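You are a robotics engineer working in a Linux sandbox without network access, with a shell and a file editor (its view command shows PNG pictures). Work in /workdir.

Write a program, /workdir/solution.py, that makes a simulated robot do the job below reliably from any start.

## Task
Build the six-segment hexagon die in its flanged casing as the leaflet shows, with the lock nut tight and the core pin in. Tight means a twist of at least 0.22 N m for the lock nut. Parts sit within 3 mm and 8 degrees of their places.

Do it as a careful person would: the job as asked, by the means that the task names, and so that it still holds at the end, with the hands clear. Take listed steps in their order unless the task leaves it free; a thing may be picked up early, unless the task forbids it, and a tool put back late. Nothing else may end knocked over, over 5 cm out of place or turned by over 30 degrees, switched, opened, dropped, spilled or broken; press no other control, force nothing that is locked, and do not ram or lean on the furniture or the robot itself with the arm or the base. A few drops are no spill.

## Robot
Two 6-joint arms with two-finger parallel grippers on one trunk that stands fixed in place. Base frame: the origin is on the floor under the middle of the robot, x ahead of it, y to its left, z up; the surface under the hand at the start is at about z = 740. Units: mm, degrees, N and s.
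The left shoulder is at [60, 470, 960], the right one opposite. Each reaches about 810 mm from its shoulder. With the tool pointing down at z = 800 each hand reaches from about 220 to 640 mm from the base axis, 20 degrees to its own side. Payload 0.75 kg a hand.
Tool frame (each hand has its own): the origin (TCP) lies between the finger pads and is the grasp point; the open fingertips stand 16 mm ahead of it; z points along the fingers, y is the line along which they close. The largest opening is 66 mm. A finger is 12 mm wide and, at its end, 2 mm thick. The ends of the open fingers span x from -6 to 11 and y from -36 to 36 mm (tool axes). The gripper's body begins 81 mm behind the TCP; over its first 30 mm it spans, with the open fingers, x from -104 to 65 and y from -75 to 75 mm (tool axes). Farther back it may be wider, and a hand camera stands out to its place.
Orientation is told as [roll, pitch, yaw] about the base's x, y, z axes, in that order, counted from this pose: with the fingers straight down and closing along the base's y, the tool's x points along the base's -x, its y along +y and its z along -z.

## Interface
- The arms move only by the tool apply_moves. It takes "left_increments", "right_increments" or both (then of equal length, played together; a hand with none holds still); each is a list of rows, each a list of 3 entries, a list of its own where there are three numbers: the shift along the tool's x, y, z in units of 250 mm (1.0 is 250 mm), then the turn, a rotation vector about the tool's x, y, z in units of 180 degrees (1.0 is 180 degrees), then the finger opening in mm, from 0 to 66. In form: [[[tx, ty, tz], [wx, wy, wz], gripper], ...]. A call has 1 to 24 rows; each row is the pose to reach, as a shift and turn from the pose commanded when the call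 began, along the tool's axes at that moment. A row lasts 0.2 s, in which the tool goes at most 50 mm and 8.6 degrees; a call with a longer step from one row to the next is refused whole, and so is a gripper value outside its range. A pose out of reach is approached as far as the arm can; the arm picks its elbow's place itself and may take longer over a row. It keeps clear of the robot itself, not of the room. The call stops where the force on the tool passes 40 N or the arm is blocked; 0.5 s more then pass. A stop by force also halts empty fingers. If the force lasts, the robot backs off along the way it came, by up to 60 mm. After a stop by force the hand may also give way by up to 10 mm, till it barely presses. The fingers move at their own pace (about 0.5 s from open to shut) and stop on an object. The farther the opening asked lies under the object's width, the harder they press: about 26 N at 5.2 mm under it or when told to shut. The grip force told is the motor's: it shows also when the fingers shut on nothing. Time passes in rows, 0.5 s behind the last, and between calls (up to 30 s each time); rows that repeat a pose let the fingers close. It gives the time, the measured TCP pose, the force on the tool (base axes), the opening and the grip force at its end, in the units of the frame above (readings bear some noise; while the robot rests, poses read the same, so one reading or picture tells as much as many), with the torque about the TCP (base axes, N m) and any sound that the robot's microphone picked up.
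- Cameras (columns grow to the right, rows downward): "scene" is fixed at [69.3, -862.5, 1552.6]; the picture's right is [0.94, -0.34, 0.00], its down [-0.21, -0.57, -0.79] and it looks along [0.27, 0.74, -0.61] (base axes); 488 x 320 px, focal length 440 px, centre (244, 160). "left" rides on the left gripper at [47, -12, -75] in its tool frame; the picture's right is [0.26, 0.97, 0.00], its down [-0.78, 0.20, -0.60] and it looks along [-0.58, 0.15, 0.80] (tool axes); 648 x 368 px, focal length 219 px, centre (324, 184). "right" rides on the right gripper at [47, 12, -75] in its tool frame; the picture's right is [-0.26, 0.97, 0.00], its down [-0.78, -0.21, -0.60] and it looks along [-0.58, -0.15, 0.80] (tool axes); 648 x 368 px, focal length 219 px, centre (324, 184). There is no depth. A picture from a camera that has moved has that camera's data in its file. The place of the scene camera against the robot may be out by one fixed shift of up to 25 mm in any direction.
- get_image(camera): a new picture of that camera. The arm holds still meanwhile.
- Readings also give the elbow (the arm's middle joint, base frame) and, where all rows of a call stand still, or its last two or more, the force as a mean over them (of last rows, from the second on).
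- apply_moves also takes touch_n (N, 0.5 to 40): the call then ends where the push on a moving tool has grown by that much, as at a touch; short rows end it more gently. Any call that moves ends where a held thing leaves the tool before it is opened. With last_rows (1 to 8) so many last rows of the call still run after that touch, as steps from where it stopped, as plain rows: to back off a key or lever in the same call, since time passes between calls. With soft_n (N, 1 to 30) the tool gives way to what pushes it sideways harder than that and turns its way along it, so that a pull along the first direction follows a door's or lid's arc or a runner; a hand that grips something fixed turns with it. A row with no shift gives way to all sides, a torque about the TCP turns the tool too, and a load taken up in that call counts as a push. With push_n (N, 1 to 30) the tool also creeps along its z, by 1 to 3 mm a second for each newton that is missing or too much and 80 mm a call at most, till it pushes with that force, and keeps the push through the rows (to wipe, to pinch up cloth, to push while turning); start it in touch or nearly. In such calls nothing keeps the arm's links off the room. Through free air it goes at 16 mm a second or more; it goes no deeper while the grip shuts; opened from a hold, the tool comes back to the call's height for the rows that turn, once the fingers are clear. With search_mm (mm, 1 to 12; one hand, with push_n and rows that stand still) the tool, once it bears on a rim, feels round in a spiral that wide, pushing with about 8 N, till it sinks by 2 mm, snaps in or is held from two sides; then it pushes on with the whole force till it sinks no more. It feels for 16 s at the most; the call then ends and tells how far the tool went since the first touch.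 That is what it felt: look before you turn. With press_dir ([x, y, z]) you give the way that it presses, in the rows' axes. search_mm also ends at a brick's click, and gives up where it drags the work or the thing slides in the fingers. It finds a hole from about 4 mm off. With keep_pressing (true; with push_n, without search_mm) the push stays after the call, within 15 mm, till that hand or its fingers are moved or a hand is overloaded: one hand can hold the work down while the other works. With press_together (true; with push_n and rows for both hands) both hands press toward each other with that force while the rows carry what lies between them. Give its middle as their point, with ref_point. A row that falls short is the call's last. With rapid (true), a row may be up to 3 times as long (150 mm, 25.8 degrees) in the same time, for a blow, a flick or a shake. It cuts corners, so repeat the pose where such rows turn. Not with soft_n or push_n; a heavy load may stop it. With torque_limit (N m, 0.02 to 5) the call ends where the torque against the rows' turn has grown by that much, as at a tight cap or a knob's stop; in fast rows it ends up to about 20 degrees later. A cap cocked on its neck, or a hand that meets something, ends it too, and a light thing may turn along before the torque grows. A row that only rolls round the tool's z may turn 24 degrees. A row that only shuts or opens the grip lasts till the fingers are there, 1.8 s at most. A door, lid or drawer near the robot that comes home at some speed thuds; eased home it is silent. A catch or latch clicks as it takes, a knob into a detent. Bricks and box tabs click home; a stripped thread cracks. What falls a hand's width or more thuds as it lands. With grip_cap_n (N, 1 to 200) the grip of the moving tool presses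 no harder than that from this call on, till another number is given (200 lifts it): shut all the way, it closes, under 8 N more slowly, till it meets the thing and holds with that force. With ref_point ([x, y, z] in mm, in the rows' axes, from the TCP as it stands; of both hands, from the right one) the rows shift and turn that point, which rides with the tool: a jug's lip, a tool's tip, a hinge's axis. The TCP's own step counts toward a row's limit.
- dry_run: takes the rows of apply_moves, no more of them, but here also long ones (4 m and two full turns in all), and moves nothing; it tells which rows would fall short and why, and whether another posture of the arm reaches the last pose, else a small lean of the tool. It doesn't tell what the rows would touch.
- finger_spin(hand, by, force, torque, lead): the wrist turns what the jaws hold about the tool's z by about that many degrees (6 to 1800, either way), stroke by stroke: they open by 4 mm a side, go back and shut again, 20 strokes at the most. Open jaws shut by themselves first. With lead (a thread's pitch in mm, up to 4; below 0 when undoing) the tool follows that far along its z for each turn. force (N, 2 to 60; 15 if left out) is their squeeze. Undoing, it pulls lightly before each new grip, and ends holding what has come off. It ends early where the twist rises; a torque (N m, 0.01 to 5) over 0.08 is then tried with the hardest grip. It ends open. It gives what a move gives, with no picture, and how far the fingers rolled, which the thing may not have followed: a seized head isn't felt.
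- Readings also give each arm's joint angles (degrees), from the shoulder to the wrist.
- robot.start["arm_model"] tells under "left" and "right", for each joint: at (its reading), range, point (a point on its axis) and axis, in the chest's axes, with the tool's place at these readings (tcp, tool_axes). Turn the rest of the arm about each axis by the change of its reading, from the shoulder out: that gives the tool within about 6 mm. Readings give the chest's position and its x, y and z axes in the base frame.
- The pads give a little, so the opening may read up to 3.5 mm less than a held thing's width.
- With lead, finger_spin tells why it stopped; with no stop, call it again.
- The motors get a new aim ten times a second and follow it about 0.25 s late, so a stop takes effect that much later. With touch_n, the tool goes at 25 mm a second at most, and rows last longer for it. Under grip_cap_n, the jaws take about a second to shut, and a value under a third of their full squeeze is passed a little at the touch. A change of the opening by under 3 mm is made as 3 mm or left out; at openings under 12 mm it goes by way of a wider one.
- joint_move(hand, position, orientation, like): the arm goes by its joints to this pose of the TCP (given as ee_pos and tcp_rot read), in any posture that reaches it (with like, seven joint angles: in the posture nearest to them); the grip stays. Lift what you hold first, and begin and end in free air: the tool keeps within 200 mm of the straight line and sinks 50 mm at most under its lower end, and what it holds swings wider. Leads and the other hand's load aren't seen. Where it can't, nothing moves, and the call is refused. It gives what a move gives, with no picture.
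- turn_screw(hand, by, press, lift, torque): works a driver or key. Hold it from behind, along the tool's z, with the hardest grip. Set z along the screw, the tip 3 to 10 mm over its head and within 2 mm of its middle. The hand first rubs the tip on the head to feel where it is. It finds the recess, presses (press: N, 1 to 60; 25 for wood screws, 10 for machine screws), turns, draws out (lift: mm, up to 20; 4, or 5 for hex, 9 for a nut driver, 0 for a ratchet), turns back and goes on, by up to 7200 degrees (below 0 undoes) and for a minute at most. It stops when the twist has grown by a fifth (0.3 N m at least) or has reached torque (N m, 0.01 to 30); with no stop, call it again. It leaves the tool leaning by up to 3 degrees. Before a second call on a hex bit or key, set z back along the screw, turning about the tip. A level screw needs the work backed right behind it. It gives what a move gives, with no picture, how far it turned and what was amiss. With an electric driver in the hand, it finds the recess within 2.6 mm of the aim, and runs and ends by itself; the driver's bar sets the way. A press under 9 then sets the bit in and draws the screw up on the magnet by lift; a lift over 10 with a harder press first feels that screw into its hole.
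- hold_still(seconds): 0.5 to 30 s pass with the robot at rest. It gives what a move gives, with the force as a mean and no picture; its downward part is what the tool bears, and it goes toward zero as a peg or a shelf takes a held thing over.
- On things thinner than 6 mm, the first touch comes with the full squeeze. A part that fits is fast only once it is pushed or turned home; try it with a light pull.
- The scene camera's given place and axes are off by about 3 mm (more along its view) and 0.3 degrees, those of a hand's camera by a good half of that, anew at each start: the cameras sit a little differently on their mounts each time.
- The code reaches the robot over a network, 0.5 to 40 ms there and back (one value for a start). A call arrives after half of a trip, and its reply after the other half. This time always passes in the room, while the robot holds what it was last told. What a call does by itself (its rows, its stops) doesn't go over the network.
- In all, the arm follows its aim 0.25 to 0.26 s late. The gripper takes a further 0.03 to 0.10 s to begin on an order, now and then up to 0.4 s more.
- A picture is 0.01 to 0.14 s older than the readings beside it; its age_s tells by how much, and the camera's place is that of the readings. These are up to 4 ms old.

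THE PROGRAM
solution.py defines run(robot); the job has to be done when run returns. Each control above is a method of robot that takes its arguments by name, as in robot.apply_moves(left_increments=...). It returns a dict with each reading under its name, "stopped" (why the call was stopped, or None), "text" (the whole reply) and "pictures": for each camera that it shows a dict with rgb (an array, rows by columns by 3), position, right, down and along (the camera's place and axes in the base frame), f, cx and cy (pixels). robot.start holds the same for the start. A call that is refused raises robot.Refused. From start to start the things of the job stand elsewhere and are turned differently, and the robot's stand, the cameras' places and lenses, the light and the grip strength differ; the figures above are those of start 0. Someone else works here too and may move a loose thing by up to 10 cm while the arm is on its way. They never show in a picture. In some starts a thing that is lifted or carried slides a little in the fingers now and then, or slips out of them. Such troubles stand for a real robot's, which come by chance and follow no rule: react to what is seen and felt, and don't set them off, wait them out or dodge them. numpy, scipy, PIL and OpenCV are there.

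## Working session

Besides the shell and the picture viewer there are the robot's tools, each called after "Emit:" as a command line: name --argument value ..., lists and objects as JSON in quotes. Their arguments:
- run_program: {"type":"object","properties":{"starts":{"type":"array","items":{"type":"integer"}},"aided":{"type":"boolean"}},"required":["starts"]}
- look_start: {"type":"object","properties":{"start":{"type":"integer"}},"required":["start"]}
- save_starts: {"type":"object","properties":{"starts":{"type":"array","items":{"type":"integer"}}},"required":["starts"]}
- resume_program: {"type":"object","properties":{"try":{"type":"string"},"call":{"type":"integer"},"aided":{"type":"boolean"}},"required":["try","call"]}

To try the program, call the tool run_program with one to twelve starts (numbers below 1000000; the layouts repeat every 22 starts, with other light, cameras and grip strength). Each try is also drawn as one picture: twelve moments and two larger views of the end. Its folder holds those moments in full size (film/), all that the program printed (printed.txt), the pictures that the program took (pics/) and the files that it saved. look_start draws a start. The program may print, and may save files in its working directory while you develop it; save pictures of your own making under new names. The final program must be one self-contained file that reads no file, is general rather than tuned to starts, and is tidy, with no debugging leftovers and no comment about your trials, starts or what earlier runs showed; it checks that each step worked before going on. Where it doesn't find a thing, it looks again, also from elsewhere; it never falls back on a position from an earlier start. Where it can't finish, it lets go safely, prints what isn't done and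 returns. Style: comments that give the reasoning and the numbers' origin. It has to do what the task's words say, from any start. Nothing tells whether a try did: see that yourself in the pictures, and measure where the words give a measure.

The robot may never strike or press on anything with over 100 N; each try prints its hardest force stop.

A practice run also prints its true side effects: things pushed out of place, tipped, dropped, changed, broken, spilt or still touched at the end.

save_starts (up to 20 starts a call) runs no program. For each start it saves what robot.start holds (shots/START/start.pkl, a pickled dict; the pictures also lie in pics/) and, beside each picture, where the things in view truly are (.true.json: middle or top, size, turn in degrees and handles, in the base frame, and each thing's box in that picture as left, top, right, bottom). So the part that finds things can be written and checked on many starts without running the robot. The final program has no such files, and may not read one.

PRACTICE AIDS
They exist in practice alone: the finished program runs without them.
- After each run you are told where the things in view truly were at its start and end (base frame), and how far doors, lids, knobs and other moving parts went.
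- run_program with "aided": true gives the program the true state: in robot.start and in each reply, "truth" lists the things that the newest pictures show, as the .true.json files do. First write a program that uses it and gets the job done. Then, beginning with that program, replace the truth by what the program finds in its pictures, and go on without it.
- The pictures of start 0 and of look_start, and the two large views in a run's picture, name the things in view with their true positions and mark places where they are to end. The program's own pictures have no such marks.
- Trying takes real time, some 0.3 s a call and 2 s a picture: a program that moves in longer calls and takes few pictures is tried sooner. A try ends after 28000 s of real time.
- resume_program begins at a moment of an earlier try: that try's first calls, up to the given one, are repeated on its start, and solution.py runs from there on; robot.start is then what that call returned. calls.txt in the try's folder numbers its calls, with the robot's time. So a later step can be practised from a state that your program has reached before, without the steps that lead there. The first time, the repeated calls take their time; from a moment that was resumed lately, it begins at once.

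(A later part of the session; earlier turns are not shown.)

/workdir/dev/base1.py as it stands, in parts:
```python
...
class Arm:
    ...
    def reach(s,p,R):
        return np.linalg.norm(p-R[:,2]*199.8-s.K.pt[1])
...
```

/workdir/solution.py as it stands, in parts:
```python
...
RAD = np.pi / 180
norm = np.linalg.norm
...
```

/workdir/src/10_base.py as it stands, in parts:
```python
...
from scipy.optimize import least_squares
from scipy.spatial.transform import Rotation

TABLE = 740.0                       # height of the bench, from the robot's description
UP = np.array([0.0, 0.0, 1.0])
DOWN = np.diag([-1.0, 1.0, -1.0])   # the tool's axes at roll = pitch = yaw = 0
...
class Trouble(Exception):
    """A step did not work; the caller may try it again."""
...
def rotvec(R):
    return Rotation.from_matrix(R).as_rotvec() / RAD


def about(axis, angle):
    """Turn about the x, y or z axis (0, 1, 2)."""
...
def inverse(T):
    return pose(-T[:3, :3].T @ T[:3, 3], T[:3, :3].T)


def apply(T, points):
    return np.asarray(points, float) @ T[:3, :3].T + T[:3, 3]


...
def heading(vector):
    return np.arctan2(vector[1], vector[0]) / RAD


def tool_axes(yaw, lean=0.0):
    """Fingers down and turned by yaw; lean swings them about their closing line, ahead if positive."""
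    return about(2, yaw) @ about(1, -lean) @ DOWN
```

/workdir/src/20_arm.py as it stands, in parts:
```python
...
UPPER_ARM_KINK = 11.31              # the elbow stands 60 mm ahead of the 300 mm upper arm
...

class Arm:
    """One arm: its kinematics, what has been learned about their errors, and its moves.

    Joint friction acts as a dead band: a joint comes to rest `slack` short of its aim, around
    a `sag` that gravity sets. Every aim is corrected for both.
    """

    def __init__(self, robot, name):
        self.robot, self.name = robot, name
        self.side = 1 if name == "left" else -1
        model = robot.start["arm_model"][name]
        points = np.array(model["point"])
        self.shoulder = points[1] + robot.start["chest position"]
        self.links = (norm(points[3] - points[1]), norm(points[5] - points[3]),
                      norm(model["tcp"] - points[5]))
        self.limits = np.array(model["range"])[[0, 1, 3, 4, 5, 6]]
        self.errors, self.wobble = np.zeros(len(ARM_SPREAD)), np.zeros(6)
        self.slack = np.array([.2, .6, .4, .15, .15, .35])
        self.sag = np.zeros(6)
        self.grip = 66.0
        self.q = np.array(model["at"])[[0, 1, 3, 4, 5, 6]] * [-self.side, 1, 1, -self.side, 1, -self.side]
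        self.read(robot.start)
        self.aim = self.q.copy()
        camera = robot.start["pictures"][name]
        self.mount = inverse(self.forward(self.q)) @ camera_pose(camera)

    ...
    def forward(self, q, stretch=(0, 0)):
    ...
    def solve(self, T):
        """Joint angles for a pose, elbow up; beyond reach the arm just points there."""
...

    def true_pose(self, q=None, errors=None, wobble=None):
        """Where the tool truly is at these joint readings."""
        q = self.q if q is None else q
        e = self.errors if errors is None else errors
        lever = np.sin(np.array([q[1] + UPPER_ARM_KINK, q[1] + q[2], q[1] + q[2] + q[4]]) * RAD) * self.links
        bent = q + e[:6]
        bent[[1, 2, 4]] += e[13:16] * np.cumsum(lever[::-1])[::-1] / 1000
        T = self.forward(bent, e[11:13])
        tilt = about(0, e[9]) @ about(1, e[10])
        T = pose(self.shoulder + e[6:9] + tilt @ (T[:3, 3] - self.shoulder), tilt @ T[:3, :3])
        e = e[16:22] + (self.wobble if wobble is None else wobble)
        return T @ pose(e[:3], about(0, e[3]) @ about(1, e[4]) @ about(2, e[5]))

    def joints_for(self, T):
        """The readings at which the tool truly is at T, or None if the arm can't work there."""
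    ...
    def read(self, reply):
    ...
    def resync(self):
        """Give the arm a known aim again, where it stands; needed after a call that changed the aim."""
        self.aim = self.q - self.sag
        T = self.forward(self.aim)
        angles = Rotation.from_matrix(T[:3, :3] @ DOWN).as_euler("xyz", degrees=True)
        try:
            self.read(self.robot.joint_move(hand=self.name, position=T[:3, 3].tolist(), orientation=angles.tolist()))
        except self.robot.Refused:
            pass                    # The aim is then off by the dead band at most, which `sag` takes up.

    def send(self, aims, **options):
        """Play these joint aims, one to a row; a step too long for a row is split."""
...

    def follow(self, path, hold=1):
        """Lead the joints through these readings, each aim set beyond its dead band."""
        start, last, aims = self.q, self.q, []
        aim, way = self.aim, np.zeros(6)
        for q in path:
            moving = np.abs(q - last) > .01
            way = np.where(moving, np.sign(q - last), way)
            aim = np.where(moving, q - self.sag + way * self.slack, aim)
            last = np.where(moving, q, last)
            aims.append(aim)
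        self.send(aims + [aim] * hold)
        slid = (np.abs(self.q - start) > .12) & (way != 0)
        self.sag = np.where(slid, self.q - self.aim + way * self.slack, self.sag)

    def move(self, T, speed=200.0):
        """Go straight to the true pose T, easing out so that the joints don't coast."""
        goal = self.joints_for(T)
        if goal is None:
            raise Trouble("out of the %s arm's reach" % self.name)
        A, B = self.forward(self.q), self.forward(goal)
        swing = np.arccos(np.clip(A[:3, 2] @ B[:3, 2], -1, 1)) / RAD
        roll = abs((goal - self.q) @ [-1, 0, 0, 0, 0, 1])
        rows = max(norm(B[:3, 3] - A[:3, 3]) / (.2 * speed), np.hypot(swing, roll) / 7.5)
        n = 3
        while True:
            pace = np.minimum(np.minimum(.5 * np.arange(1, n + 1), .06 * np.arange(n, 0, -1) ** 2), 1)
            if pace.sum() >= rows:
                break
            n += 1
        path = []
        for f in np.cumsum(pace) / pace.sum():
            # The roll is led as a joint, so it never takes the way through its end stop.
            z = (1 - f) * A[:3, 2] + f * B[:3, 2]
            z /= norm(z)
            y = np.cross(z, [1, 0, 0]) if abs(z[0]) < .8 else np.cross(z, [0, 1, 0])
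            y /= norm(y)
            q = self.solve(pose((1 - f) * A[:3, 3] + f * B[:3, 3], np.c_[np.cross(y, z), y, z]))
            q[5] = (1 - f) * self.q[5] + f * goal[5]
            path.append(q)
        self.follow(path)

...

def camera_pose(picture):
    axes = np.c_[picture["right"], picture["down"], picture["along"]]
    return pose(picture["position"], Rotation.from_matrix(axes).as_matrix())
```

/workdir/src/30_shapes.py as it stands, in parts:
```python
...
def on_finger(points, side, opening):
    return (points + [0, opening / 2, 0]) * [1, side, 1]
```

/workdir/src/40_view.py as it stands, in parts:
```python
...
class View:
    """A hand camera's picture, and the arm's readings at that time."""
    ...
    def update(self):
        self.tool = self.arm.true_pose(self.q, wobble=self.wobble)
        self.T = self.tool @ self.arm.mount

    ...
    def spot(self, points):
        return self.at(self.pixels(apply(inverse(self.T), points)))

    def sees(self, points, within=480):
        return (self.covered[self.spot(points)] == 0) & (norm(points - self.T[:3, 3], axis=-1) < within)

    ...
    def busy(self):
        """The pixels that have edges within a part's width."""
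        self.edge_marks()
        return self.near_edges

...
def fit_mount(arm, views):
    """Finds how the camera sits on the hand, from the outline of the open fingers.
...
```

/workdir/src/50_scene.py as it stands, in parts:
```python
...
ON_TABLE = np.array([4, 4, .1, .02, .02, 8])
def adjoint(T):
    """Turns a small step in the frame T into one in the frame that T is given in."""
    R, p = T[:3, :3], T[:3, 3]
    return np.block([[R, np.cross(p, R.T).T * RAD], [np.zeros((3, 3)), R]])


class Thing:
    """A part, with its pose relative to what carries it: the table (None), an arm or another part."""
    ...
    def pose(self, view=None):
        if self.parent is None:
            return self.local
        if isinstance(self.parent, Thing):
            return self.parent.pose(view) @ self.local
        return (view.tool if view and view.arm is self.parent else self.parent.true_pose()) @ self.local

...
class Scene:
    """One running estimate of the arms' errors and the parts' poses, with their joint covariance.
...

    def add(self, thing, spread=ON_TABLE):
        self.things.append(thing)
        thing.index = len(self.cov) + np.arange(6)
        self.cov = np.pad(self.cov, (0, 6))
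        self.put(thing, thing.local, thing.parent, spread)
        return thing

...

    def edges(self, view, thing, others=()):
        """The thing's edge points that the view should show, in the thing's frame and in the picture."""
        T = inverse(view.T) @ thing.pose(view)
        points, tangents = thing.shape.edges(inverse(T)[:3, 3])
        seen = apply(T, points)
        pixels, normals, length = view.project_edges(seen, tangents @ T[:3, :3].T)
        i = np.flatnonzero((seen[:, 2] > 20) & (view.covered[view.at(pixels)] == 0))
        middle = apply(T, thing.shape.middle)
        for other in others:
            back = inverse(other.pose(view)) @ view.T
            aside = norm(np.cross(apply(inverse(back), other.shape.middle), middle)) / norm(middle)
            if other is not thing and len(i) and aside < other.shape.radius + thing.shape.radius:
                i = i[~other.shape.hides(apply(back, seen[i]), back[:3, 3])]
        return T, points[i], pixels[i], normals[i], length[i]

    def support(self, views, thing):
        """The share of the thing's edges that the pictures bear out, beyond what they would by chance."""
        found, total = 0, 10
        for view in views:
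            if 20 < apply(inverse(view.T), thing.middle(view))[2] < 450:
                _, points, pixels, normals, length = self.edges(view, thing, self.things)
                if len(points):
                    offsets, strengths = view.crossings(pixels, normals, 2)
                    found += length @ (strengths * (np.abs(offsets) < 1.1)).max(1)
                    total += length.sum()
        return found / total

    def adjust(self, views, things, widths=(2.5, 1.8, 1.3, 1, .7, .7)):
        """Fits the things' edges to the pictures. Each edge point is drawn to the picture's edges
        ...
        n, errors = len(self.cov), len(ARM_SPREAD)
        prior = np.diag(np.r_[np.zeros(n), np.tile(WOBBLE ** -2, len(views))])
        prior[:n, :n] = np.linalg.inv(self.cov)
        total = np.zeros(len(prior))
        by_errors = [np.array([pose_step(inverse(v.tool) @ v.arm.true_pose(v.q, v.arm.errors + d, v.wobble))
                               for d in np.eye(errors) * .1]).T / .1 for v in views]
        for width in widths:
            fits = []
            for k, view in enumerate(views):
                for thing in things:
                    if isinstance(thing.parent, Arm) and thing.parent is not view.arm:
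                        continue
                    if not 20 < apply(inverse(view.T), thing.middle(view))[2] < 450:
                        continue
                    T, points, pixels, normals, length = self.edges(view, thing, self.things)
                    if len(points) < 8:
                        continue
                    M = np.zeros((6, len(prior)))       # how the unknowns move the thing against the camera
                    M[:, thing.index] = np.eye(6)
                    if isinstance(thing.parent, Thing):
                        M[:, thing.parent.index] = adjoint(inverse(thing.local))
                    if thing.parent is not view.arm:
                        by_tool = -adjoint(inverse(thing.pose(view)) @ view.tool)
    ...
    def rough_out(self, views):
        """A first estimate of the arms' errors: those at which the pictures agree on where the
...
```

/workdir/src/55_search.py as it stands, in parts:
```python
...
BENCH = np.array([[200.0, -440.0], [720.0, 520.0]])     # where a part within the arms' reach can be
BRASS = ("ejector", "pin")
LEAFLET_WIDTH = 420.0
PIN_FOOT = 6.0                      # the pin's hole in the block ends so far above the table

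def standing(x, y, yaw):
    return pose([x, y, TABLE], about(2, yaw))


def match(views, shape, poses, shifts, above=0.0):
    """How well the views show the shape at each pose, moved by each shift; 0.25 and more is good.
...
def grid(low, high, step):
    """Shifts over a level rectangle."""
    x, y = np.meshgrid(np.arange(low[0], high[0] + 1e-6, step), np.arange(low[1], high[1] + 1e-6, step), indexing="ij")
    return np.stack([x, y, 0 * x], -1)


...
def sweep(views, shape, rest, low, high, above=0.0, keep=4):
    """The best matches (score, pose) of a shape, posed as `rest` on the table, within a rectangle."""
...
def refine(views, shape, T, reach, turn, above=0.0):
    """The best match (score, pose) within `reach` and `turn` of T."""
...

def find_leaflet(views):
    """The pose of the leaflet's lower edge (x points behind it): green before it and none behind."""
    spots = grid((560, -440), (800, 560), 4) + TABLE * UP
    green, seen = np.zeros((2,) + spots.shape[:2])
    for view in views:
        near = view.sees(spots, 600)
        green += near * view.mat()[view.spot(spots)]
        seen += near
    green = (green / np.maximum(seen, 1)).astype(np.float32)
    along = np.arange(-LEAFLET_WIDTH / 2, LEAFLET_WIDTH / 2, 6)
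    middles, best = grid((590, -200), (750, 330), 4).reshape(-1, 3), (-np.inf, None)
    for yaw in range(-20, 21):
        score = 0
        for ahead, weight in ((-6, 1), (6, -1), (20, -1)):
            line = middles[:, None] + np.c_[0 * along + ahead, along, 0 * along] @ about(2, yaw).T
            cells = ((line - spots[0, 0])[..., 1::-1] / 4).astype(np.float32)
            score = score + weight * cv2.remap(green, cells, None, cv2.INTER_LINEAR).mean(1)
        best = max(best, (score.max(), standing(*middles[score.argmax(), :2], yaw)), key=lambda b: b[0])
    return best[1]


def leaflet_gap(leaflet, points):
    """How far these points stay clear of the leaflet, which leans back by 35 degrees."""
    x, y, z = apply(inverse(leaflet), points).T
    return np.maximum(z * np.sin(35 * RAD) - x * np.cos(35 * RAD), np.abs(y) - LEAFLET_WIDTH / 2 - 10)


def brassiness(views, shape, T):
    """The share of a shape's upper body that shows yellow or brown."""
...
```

```bash
cd /workdir; python3 - <<'E'
p='src/20_arm.py'; s=open(p).read()
s=s.replace('''

class Arm:''','''# Joint friction as a dead band, measured by rocking the joints: its half width, how far gravity
# shifts its middle per metre of lever, and the scatter of a joint's resting place.
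SLACK = np.array([.3, .85, .25, .12, .12, .3])
SAG = np.array([0, 2.3, 2.2, 0, 0, 0])
SCATTER = np.array([.1, .15, .25, .12, .22, .12])


class Arm:''')
s=s.replace('''    Joint friction acts as a dead band: a joint comes to rest `slack` short of its aim, around
    a `sag` that gravity sets. Every aim is corrected for both.''','''    Joint friction acts as a dead band: a joint comes to rest `slack` short of its aim, around
    a `sag` that gravity sets. Every aim is corrected for both, and each free move refines them.''')
s=s.replace('''        self.slack = np.array([.2, .6, .4, .15, .15, .35])
        self.sag = np.zeros(6)
        self.grip = 66.0
''','''        self.slack, self.extra_sag = SLACK.copy(), np.zeros(6)
        self.doubt = np.array([np.diag([.1 + s / 7, k / 3]) ** 2 for s, k in zip(SAG, SLACK)])     # of those two
        self.grip, self.held = 66.0, None
''')
s=s.replace('''        lever = np.sin(np.array([q[1] + UPPER_ARM_KINK, q[1] + q[2], q[1] + q[2] + q[4]]) * RAD) * self.links
        bent = q + e[:6]
        bent[[1, 2, 4]] += e[13:16] * np.cumsum(lever[::-1])[::-1] / 1000
''','''        bent = q + e[:6] + self.levers(q) * [0, e[13], e[14], 0, e[15], 0]
''')
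s=s.replace('''    def true_pose(self''','''    def levers(self, q):
        """How far the tool stands out from the joints that bear it, in metres."""
        a, b, c = np.sin(np.array([q[1] + UPPER_ARM_KINK, q[1] + q[2], q[1] + q[2] + q[4]]) * RAD) * self.links
        return np.array([0, a + b + c, b + c, 0, c, 0]) / 1000

    def sag(self, q):
        return SAG * self.levers(q) + self.extra_sag

    def true_pose(self''')
s=s.replace("self.aim = self.q - self.sag\n","self.aim = self.q - self.sag(self.q)\n")
a=s.index('    def follow('); b=s.index('    def move(')
s=s[:a]+'''    def follow(self, path, free=True):
        """Lead the joints through these readings, each aim set beyond its dead band.

        The last aim lies in the middle of the band, so that the joints don't creep on. `free`
        says that the tool touches nothing, so that what is missing at the end is the joints' own doing.
        """
        start, last, way, aims = self.q, self.q, np.zeros(6), []
        for q in path:
            moving = np.abs(q - last) > .02
            way = np.where(moving, np.sign(q - last), way)
            last = np.where(moving, q, last)
            aims.append(last - self.sag(last) + way * self.slack)
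        self.send(aims + [aims[-1], last - self.sag(last)])
        self.doubt[:, 0, 0] += (.02 + .03 * SAG) ** 2 * (.3 + norm((last - start)[:5]) / 5)
        for j in np.flatnonzero(free & (way != 0) & (np.abs(self.q - start) > .1)):
            h = np.array([1, -way[j]])      # a Kalman filter for the joint's sag and slack
            gain = self.doubt[j] @ h / (h @ self.doubt[j] @ h + SCATTER[j] ** 2)
            self.doubt[j] -= np.outer(gain, h @ self.doubt[j])
            self.extra_sag[j] += gain[0] * (self.q - last)[j]
            self.slack[j] = np.clip(self.slack[j] + gain[1] * (self.q - last)[j], .03, 2)

'''+s[b:]
a=s.index('    def move('); b=s.index('def camera_pose')
s=s[:a]+'''    def move(self, T, speed=200.0, free=True):
        """Go straight to the true pose T, easing out so that the joints don't coast."""
        goal = self.joints_for(T)
        if goal is None:
            raise Trouble("out of the %s arm's reach" % self.name)
        A, B = self.forward(self.q), self.forward(goal)
        swing = np.arccos(np.clip(A[:3, 2] @ B[:3, 2], -1, 1)) / RAD
        roll = abs((goal - self.q) @ [-1, 0, 0, 0, 0, 1])
        rows = max(norm(B[:3, 3] - A[:3, 3]) / (.2 * speed), np.hypot(swing, roll) / 7.5)
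        n = 3
        while True:
            pace = np.minimum(np.minimum(.5 * np.arange(1, n + 1), 12 / speed * np.arange(n, 0, -1) ** 2), 1)
            if pace.sum() >= rows:
                break
            n += 1
        path = []
        for f in np.cumsum(pace) / pace.sum():
            # The roll is led as a joint, so it never takes the way through its end stop.
            z = (1 - f) * A[:3, 2] + f * B[:3, 2]
            z /= norm(z)
            y = np.cross(z, [1, 0, 0]) if abs(z[0]) < .8 else np.cross(z, [0, 1, 0])
            y /= norm(y)
            q = self.solve(pose((1 - f) * A[:3, 3] + f * B[:3, 3], np.c_[np.cross(y, z), y, z]))
            q[5] = (1 - f) * self.q[5] + f * goal[5]
            path.append(q)
        self.follow(path, free)

    def miss(self, T):
        """The shift and turn that lead from the tool's true pose to T."""
        now = self.true_pose()
        return np.r_[T[:3, 3] - now[:3, 3], rotvec(T[:3, :3] @ now[:3, :3].T)]

    def settle(self, T, within=1.0, tries=3):
        """Creep closer to T. Every move scatters by about a millimetre, so it may take a few."""
        for _ in range(tries):
            miss = self.miss(T)
            if norm(miss[:2]) < within and abs(miss[2]) < 1.3 * within and norm(miss[3:]) < .6 + within / 2:
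                return
            self.move(T, 30)

    def fingers(self, opening):
        self.grip = opening
        self.send([self.aim] * 4)


'''+s[b:]
open(p,'w').write(s)

p='src/50_scene.py'; s=open(p).read()
a=s.index('    def add('); b=s.index('    def edges(')
s=s[:a]+'''    def add(self, thing):
        self.things.append(thing)
        thing.index = len(self.cov) + np.arange(6)
        self.cov = np.pad(self.cov, (0, 6))
        self.put(thing, thing.local)
        return thing

    def put(self, thing, local, parent=None, spread=ON_TABLE, frame=None):
        """Starts a thing's estimate afresh. The spread is along the axes of `frame`, a pose in the
        parent's frame; without one, along the parent's axes at the thing's own place."""
        thing.local, thing.parent = local, parent
        A = adjoint(inverse(local) @ (pose(local[:3, 3]) if frame is None else frame)) * spread
        self.cov[thing.index] = self.cov[:, thing.index] = 0
        self.cov[np.ix_(thing.index, thing.index)] = A @ A.T

    def loosen(self, thing, spread):
        """Allows that the thing may have shifted a little, along its own axes."""
        self.cov[thing.index, thing.index] += np.square(spread)

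    def of_kind(self, kind):
        return [thing for thing in self.things if thing.kind == kind]

'''+s[b:]
s=s.replace('''            for k, view in enumerate(views):
                view.wobble += step[n + 6 * k:n + 6 * k + 6]
                view.update()
''','''            for k, view in enumerate(views):
                view.wobble += step[n + 6 * k:n + 6 * k + 6]
                view.update()
        for view in views:
            if np.array_equal(view.q, view.arm.q):
                view.arm.wobble = view.wobble.copy()
''')
open(p,'w').write(s)
E
python3 - <<'E'
import cv2,glob
print(sorted(glob.glob('/workdir/runs/005_start0/film/*'))[:20])
E
head -c 1500 runs/010_start1/calls.txt; cat runs/010_start1/printed.txt | head
```

```text
['/workdir/runs/005_start0/film/00_0s.png', '/workdir/runs/005_start0/film/01_18s.png', '/workdir/runs/005_start0/film/02_29s.png', '/workdir/runs/005_start0/film/03_46s.png', '/workdir/runs/005_start0/film/04_62s.png', '/workdir/runs/005_start0/film/05_73s.png', '/workdir/runs/005_start0/film/06_89s.png', '/workdir/runs/005_start0/film/07_101s.png', '/workdir/runs/005_start0/film/08_120s.png', '/workdir/runs/005_start0/film/09_146s.png', '/workdir/runs/005_start0/film/10_167s.png', '/workdir/runs/005_start0/film/11_194s.png']
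1 0.8 s joint_move
2 3.9 s apply_moves
3 4.6 s joint_move
4 7.5 s apply_moves
5 8.8 s apply_moves
6 10.1 s apply_moves
7 11.4 s apply_moves
8 12.8 s apply_moves
9 14.1 s apply_moves
10 15.4 s apply_moves
11 16.8 s apply_moves
12 18.1 s apply_moves
13 19.4 s apply_moves
14 20.8 s apply_moves
15 22.1 s apply_moves
16 23.4 s apply_moves
17 24.7 s apply_moves
18 26.1 s apply_moves
19 27.4 s apply_moves
20 28.7 s apply_moves
21 30.0 s apply_moves
22 31.4 s apply_moves
23 32.7 s apply_moves
24 34.0 s apply_moves
25 35.4 s apply_moves
26 36.7 s apply_moves
27 38.0 s apply_moves
28 39.3 s apply_moves
29 40.7 s apply_moves
30 42.0 s apply_moves
31 43.3 s apply_moves
32 44.6 s apply_moves
33 46.0 s apply_moves
34 47.3 s apply_moves
35 48.6 s apply_moves
36 50.0 s apply_moves
37 51.3 s apply_moves
38 52.6 s apply_moves
39 54.0 s apply_moves
40 55.3 s apply_moves
41 56.6 s apply_moves
42 57.9 s apply_moves
43 59.3 s apply_moves
44 60.6 s apply_moves
45 61.9 s apply_moves
46 63.2 s apply_moves
47 64.6 s apply_moves
48 65.9 s apply_moves
49 67.2 s apply_moves
50 68.6 s apply_moves
51 69.9 s apply_moves
52 71.2 s apply_moves
53 72.5 s apply_moves
54 73.9 s apply_moves
55 75.2 s apply_moves
56 76.5 s apply_moves
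57 77.8 s apply_moves
58 79.2 s apply_moves
59 80.5 s apply_moves
60 81.8 s apply_moves
61 83.2 s apply_moves
62 84.5 s apply_moves
63 85.8 s apply_moves
64 87.2 s apply_moves
65 88.5 s apply_moves
66 89.8 s apply_moves
67 91.1 s apply_moves
68 92.5 s apply_moves
69 93.8 s apply_move
```

```bash
cd /workdir; python3 - <<'E'
p='src/10_base.py'; s=open(p).read()
s=s.replace("from scipy.spatial.transform","from scipy.spatial import ConvexHull\nfrom scipy.spatial.transform")
open(p,'w').write(s)
p='src/55_search.py'; s=open(p).read()
a=s.index('def find_leaflet'); b=s.index('    along = np.arange(-LEAFLET')
s=s[:a]+'''def find_mat(views):
    """The green mat's outline, and the pose of the leaflet's lower edge (x points behind it):
    a line with green before it and none behind."""
    spots = grid((180, -440), (800, 560), 4) + TABLE * UP
    green, seen = np.zeros((2,) + spots.shape[:2])
    for view in views:
        near = view.sees(spots, 600)
        green += near * view.mat()[view.spot(spots)]
        seen += near
    green = (green / np.maximum(seen, 1)).astype(np.float32)
    _, labels, stats, _ = cv2.connectedComponentsWithStats((green > .5).astype(np.uint8))
    if len(stats) < 2:
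        raise Trouble("the mat is not in sight")
    mat = ConvexHull(spots[labels == 1 + stats[1:, cv2.CC_STAT_AREA].argmax()][:, :2]).equations
'''+s[b:]
s=s.replace("    return best[1]\n","    return mat, best[1]\n\n\ndef on_mat(mat, points):\n    \"\"\"How far inside the mat's outline these points lie.\"\"\"\n    return -(points[..., :2] @ mat[:, :2].T + mat[:, 2]).max(-1)\n")
s=s.replace('''BRASS = ("ejector", "pin")''','''WANTED = {"casing": 1, "ejector": 1, "segment": 6, "ring": 1, "nut": 1, "pin": 1}
BRASS = ("ejector", "pin")''')
s=s.replace('''def standing(''','''# The other ways a part can rest on the table.
LYING = {
    "ejector": [pose([0, 0, 6.5], about(1, 90)) @ pose(-19 * UP)],
    "segment": [pose([0, 0, 6], about(1, 90)) @ pose(-14 * UP),
                pose([0, 0, 6.2], about(1, 90) @ about(2, 120)) @ pose(-14 * UP)],
    "pin": [pose([0, 0, 4.9], about(1, 86.8)) @ pose(-33 * UP)],
}


def standing(''')
open(p,'w').write(s)
E
cat > src/60_grips.py <<'E'


# ---------------------------------------------------------------------------- grips

PAD = np.array([3.5, 0, 12])        # the point of the tool frame that the fingertips close on
TIP_AHEAD = 16.1
BODY = np.array([[x, y, z] for x in (-104, 65) for y in (-75, 75) for z in (-81, -150)], float)
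# For each part: the directions that the fingers may close along, the height of their hold, its
# width, and the most that the tool may lean when the part is built in. Ejector, segment and ring
# are held so high that the fingers stay above the parts that are in the casing already.
HOLDS = {
    "casing": (range(0, 180, 15), 29, 50, 0),
    "ejector": (range(0, 180, 60), 33, 13, 0),
    "segment": ([0], 26.5, 12, 0),
    "ring": (range(0, 180, 15), 9.5, 49, 0),
    "nut": (range(0, 180, 15), 17, 58, 0),
    "pin": (range(0, 180, 15), 59.5, 12, 50),
}


class Grip:
    """A way to hold a part: the tool's pose in the part's frame, and the width between the pads."""

    def __init__(self, point, closing, lean, width, fit_to_build, pad=PAD):
        R = tool_axes(closing + 90, lean)
        self.tool, self.width, self.lean, self.fit_to_build = pose(point - R @ pad, R), width, lean, fit_to_build
        self.opening = min(width + 16, 66)


def grips(kind):
    """All grips on a part. A leaning tool reaches farther, and can stand a lying part up."""
    directions, height, width, most = HOLDS[kind]
    found = []
    for lean in sorted(range(-60, 61, 5), key=abs):
        point = (height - 4 * abs(np.sin(lean * RAD))) * UP
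        for flip in (0, 180):
            for closing in directions:
                # The nut must be on the axis that the wrist rolls about.
                found.append(Grip(point, closing + flip, lean, width, abs(lean) <= most, PAD * [kind != "nut", 1, 1]))
            if kind == "casing":        # by the flats of its flange
                found.append(Grip(12 * UP, 90 + flip, lean, 58, False))
            if kind == "segment":       # by one flank and the edge across from it
                for side in (1, -1):
                    found.append(Grip(point + [1.4, 2.65 * side, -3], 60 * side + flip, lean, 18.4, False))
    return found


def gripper(opening):
    """The gripper's convex pieces, as corners in the tool frame."""
    return [BODY] + [on_finger(hull, side, opening) for hull in (FINGER, FINGER_ROOT) for side in (1, -1)]
E
cat > src/70_bench.py <<'E'


# ---------------------------------------------------------------------------- looking round

# Where the left hand takes the first pictures (x, y, z, yaw, lean); the right one mirrors it.
# The postures differ a lot, since that is what shows the arm's errors.
SURVEY = [(290, 230, 950, 0, -5), (390, 220, 950, 0, 0), (490, 170, 940, 0, 12), (520, 300, 910, 10, 20),
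          (540, 110, 900, -20, 35), (440, 260, 930, 80, 0), (420, 150, 930, -80, 0), (380, 50, 920, -70, 8),
          (330, 60, 900, -20, 5)]
SURE, SEEN = .7, .56                # shares of a part's edges that must show: from afar, and from close by


class Bench:
    """The work place as the robot knows it: looking, searching and getting about."""

    def __init__(self, robot):
        self.robot = robot
        self.arms = [Arm(robot, "left"), Arm(robot, "right")]
        self.scene = Scene(self.arms)
        self.mat = self.leaflet = None
        self.busy = set(self.arms)      # the arms that are not parked
        self.mirages = []               # what looked like a part from afar and was none

    def look(self, arm):
        return View(arm, self.robot.get_image(camera=arm.name)["pictures"][arm.name])

    # -- getting about

    def tops(self, a, b, within):
        """Height of the tallest thing near the line from a to b."""
        top, line = TABLE, (b - a)[:2]
        for thing in self.scene.things:
            if not isinstance(thing.parent, Arm):
                p = (thing.middle() - a)[:2]
                if norm(p - line * np.clip(p @ line / (line @ line + 1e-9), 0, 1)) < within + thing.shape.radius:
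                    top = max(top, apply(thing.pose(), thing.shape.hull)[:, 2].max())
        return top

    def over(self, arm, T, top):
        """T, raised till the hand and what it holds clear this height, and drawn in to be in reach."""
        points = np.concatenate(gripper(arm.grip)[1:] + [apply(t.local, t.shape.hull) for t in [arm.held] if t])
        lift = max(top + 16 - apply(T, points)[:, 2].min(), max(top, TABLE + 72) + 10 - apply(T, BODY)[:, 2].min(), 0)
        inward = (arm.shoulder - T[:3, 3]) * [1, 1, 0]
        for back in range(0, 90, 6):
            high = pose(lift * UP + back * inward / norm(inward)) @ T
            if arm.joints_for(high) is not None:
                return high
        raise Trouble("out of the %s arm's reach" % arm.name)

    def travel(self, arm, T):
        """Up, across and down to T, with the other arm out of the way. A load is carried low."""
        for other in self.busy - {arm}:
            self.park(other)
        self.busy.add(arm)
        self.hop(arm, T)

    def hop(self, arm, T):
        now = arm.true_pose()
        top = self.tops(now[:3, 3], T[:3, 3], 75)
        for stop in (self.over(arm, now, top), self.over(arm, T, top), T):
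            if norm(arm.miss(stop)) > (1 if stop is T else 6):
                arm.move(stop, 120 if arm.held else 200)

    def park(self, arm):
        """The hand waits high up at its own side."""
        if arm.true_pose()[2, 3] < TABLE + 120:
            arm.move(self.over(arm, arm.true_pose(), TABLE + 90))
        arm.move(pose([260, arm.side * 430, 1000], tool_axes(0)))
        self.busy.discard(arm)

    def clearance(self, T, opening, but):
        """The gap between the gripper at T and the table, the leaflet and all things `but` one."""
        pieces = gripper(opening)
        corners = apply(T, np.concatenate(pieces))
        # The fingertips' height is known well, so they may come nearer to the table.
        gap = min(corners[:, 2].min() - TABLE + 2.5, apply(T, BODY)[:, 2].min() - TABLE - 4,
                  leaflet_gap(self.leaflet, corners).min() - 5)
        if gap > 0:
            points = [apply(inverse(T) @ t.pose(), t.shape.points[::4]) for t in self.scene.things if t is not but]
            points = np.concatenate(points + [np.full((1, 3), 1e3)])
            for piece in pieces:
                faces = ConvexHull(piece).equations
                gap = min(gap, (points @ faces[:, :3].T + faces[:, 3]).max(1).min())
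        return gap

    # -- looking

    def survey(self, shift=0):
        views = []
        for arm in self.arms:
            for other in self.busy - {arm}:
                self.park(other)
            self.busy.add(arm)
            for x, y, z, yaw, lean in SURVEY:
                T = pose([x - shift, arm.side * (y + shift), z], tool_axes(arm.side * (yaw + shift), lean))
                if arm.grip < 66:
                    arm.fingers(66)
                self.hop(arm, T)
                views.append(self.look(arm))
        return views

    def get_bearings(self):
        """Takes the first pictures; finds the cameras' mounts, the arms' errors and the parts."""
        for arm in self.arms:
            arm.resync()
            self.park(arm)
        views = self.survey()
        for arm in self.arms:
            fit_mount(arm, [view for view in views if view.arm is arm])
        self.scene.rough_out(views)
        self.mat, self.leaflet = find_mat(views)
        # The plainest finds settle the arms' errors. The rest are then easier to see.
        for score, kind, T in self.candidates(views, *BENCH, lying=False):
            if score > .3 and on_mat(self.mat, T[:3, 3]) > 5 and self.is_news(kind, T):
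                self.scene.add(Thing(kind, T))
        self.scene.adjust(views, self.scene.things)
        self.scene.things = [thing for thing in self.scene.things if self.scene.support(views, thing) > SURE]
        self.mat, self.leaflet = find_mat(views)
        self.take_stock(views)

    def missing(self):
        return [kind for kind, count in WANTED.items() if len(self.scene.of_kind(kind)) < count]

    def is_news(self, kind, T):
        """Whether such a part is missing, and there is room for it at T."""
        shape = SHAPES[kind]
        middle = apply(T, shape.middle)
        taken = any(norm((thing.middle() - middle)[:2]) < .45 * (thing.shape.radius + shape.radius)
                    for thing in self.scene.things
                    if not isinstance(thing.parent, Arm) and (kind, thing.kind) != ("pin", "block"))
        known = any(kind == other and norm(middle - place) < 8 for other, place in self.mirages)
        return kind in self.missing() and not taken and not known and leaflet_gap(self.leaflet, T[None, :3, 3])[0] > 5

    def candidates(self, views, low, high, lying=True):
        """Matches (score, kind, pose) for the missing parts within a rectangle, the best first."""
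        found = []
        for kind in self.missing():
            shape, lift = SHAPES[kind], PIN_FOOT * (kind == "pin")
            for rest in [pose(lift * UP)] + LYING.get(kind, []) * lying:
                hidden = SHAPES["block"].height if lift and rest[2, 2] > .99 else 0
                for score, T in sweep(views, shape, rest, low, high, hidden, WANTED[kind] + 5):
                    # Brass in the shade may look dark, but steel never looks yellow.
                    brass = brassiness(views, shape, T) > .4
                    found.append((score - .08 * (brass != (kind in BRASS)) * (1 + brass), kind, T))
        return sorted(found, key=lambda find: -find[0])

    def take_stock(self, views, low=BENCH[0], high=BENCH[1]):
        """Finds the missing parts: near the given place first, then anywhere, from ever new viewpoints."""
        for shift in (0, 25, -15, None):
            for score, kind, T in self.candidates(views, low, high)[:14]:
                if score > .17 and self.is_news(kind, T):
                    self.inspect(views, self.scene.add(Thing(kind, T)))
            for pin in self.scene.of_kind("pin"):
                if pin.parent is None and pin.local[2, 2] > .99 and not self.scene.of_kind("block"):
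                    self.find_block(views, pin)
            if not self.missing():
                return
            if shift is not None:
                views, (low, high) = self.survey(shift), BENCH
        raise Trouble("can't find the " + " and the ".join(self.missing()))

    def find_block(self, views, pin):
        """The block is only in the way. The pin stands 21 mm off its middle."""
        shape, foot = SHAPES["block"], pin.local[:3, 3] * [1, 1, 0] + TABLE * UP
        poses = [pose(foot, about(2, yaw)) @ pose([-21, 0, 0]) for yaw in range(0, 360, 3)]
        scores = match(views, shape, poses, grid((-2, -2), (2, 2), 1).reshape(-1, 3)).max(1)
        self.scene.adjust(views, [self.scene.add(Thing("block", poses[scores.argmax()]))])

    def inspect(self, views, thing):
        """Keeps a find if these pictures leave no doubt, or else a closer look bears it out."""
        self.scene.adjust(views, [thing])
        support = self.scene.support(views, thing)
        if support < SURE:
            close = self.look_at(thing.middle(), 75, (0, 50)) if support > .3 else []
            if not (close and self.confirm(close, thing)):
                self.scene.things.remove(thing)
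                self.mirages.append((thing.kind, thing.middle()))

    def look_at(self, point, distance, sides):
        """Pictures of a point from about this far before the fingers, from several sides."""
        views = []
        arm = min(self.arms, key=lambda arm: norm(point - arm.shoulder) + 40 * (arm not in self.busy))
        for side in sides:
            for lean in range(0, 61, 10):
                outward = heading(point - arm.shoulder)
                R = about(2, outward) @ about(1, -lean) @ about(2, -side * arm.side * np.sign(outward * arm.side + .1)) @ DOWN
                T = pose(point + 20 * UP - distance * R[:, 2], R)
                if arm.joints_for(T) is not None and self.clearance(T, 66, None) > 12:
                    self.travel(arm, T)
                    if arm.grip < 66:
                        arm.fingers(66)
                    views.append(self.look(arm))
                    break
        return views

    def confirm(self, views, thing):
        """Fits a thing on the table, and its neighbours, to close pictures. False if it isn't there."""
        hidden = SHAPES["block"].height if thing.kind == "pin" and thing.local[2, 2] > .99 else 0
        _, T = refine(views, thing.shape, thing.pose(), 9, 16, hidden)
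        if norm(apply(T, thing.shape.hull) - apply(thing.pose(), thing.shape.hull), axis=1).max() > 3:
            self.scene.put(thing, T)
        else:
            self.scene.loosen(thing, 1.5 * np.r_[1 - np.abs(T[2, :3]), 2 * np.abs(T[2, :3])])
        near = [t for t in self.scene.things if norm(t.middle() - thing.middle()) < 160]
        self.scene.adjust(views, near)
        return self.scene.support(views, thing) > SEEN

    def seek(self, kind, near):
        """Looks for a part that has been moved or dropped, and returns it."""
        before = self.scene.of_kind(kind)
        self.mirages = []
        views = self.look_at(np.r_[near[:2], TABLE], 190, (0, 55, -55))
        self.scene.adjust(views, self.scene.things)
        self.take_stock(views, np.maximum(near[:2] - 140, BENCH[0]), np.minimum(near[:2] + 140, BENCH[1]))
        return next(thing for thing in self.scene.of_kind(kind) if thing not in before)
E
```

```text
(no output)
```

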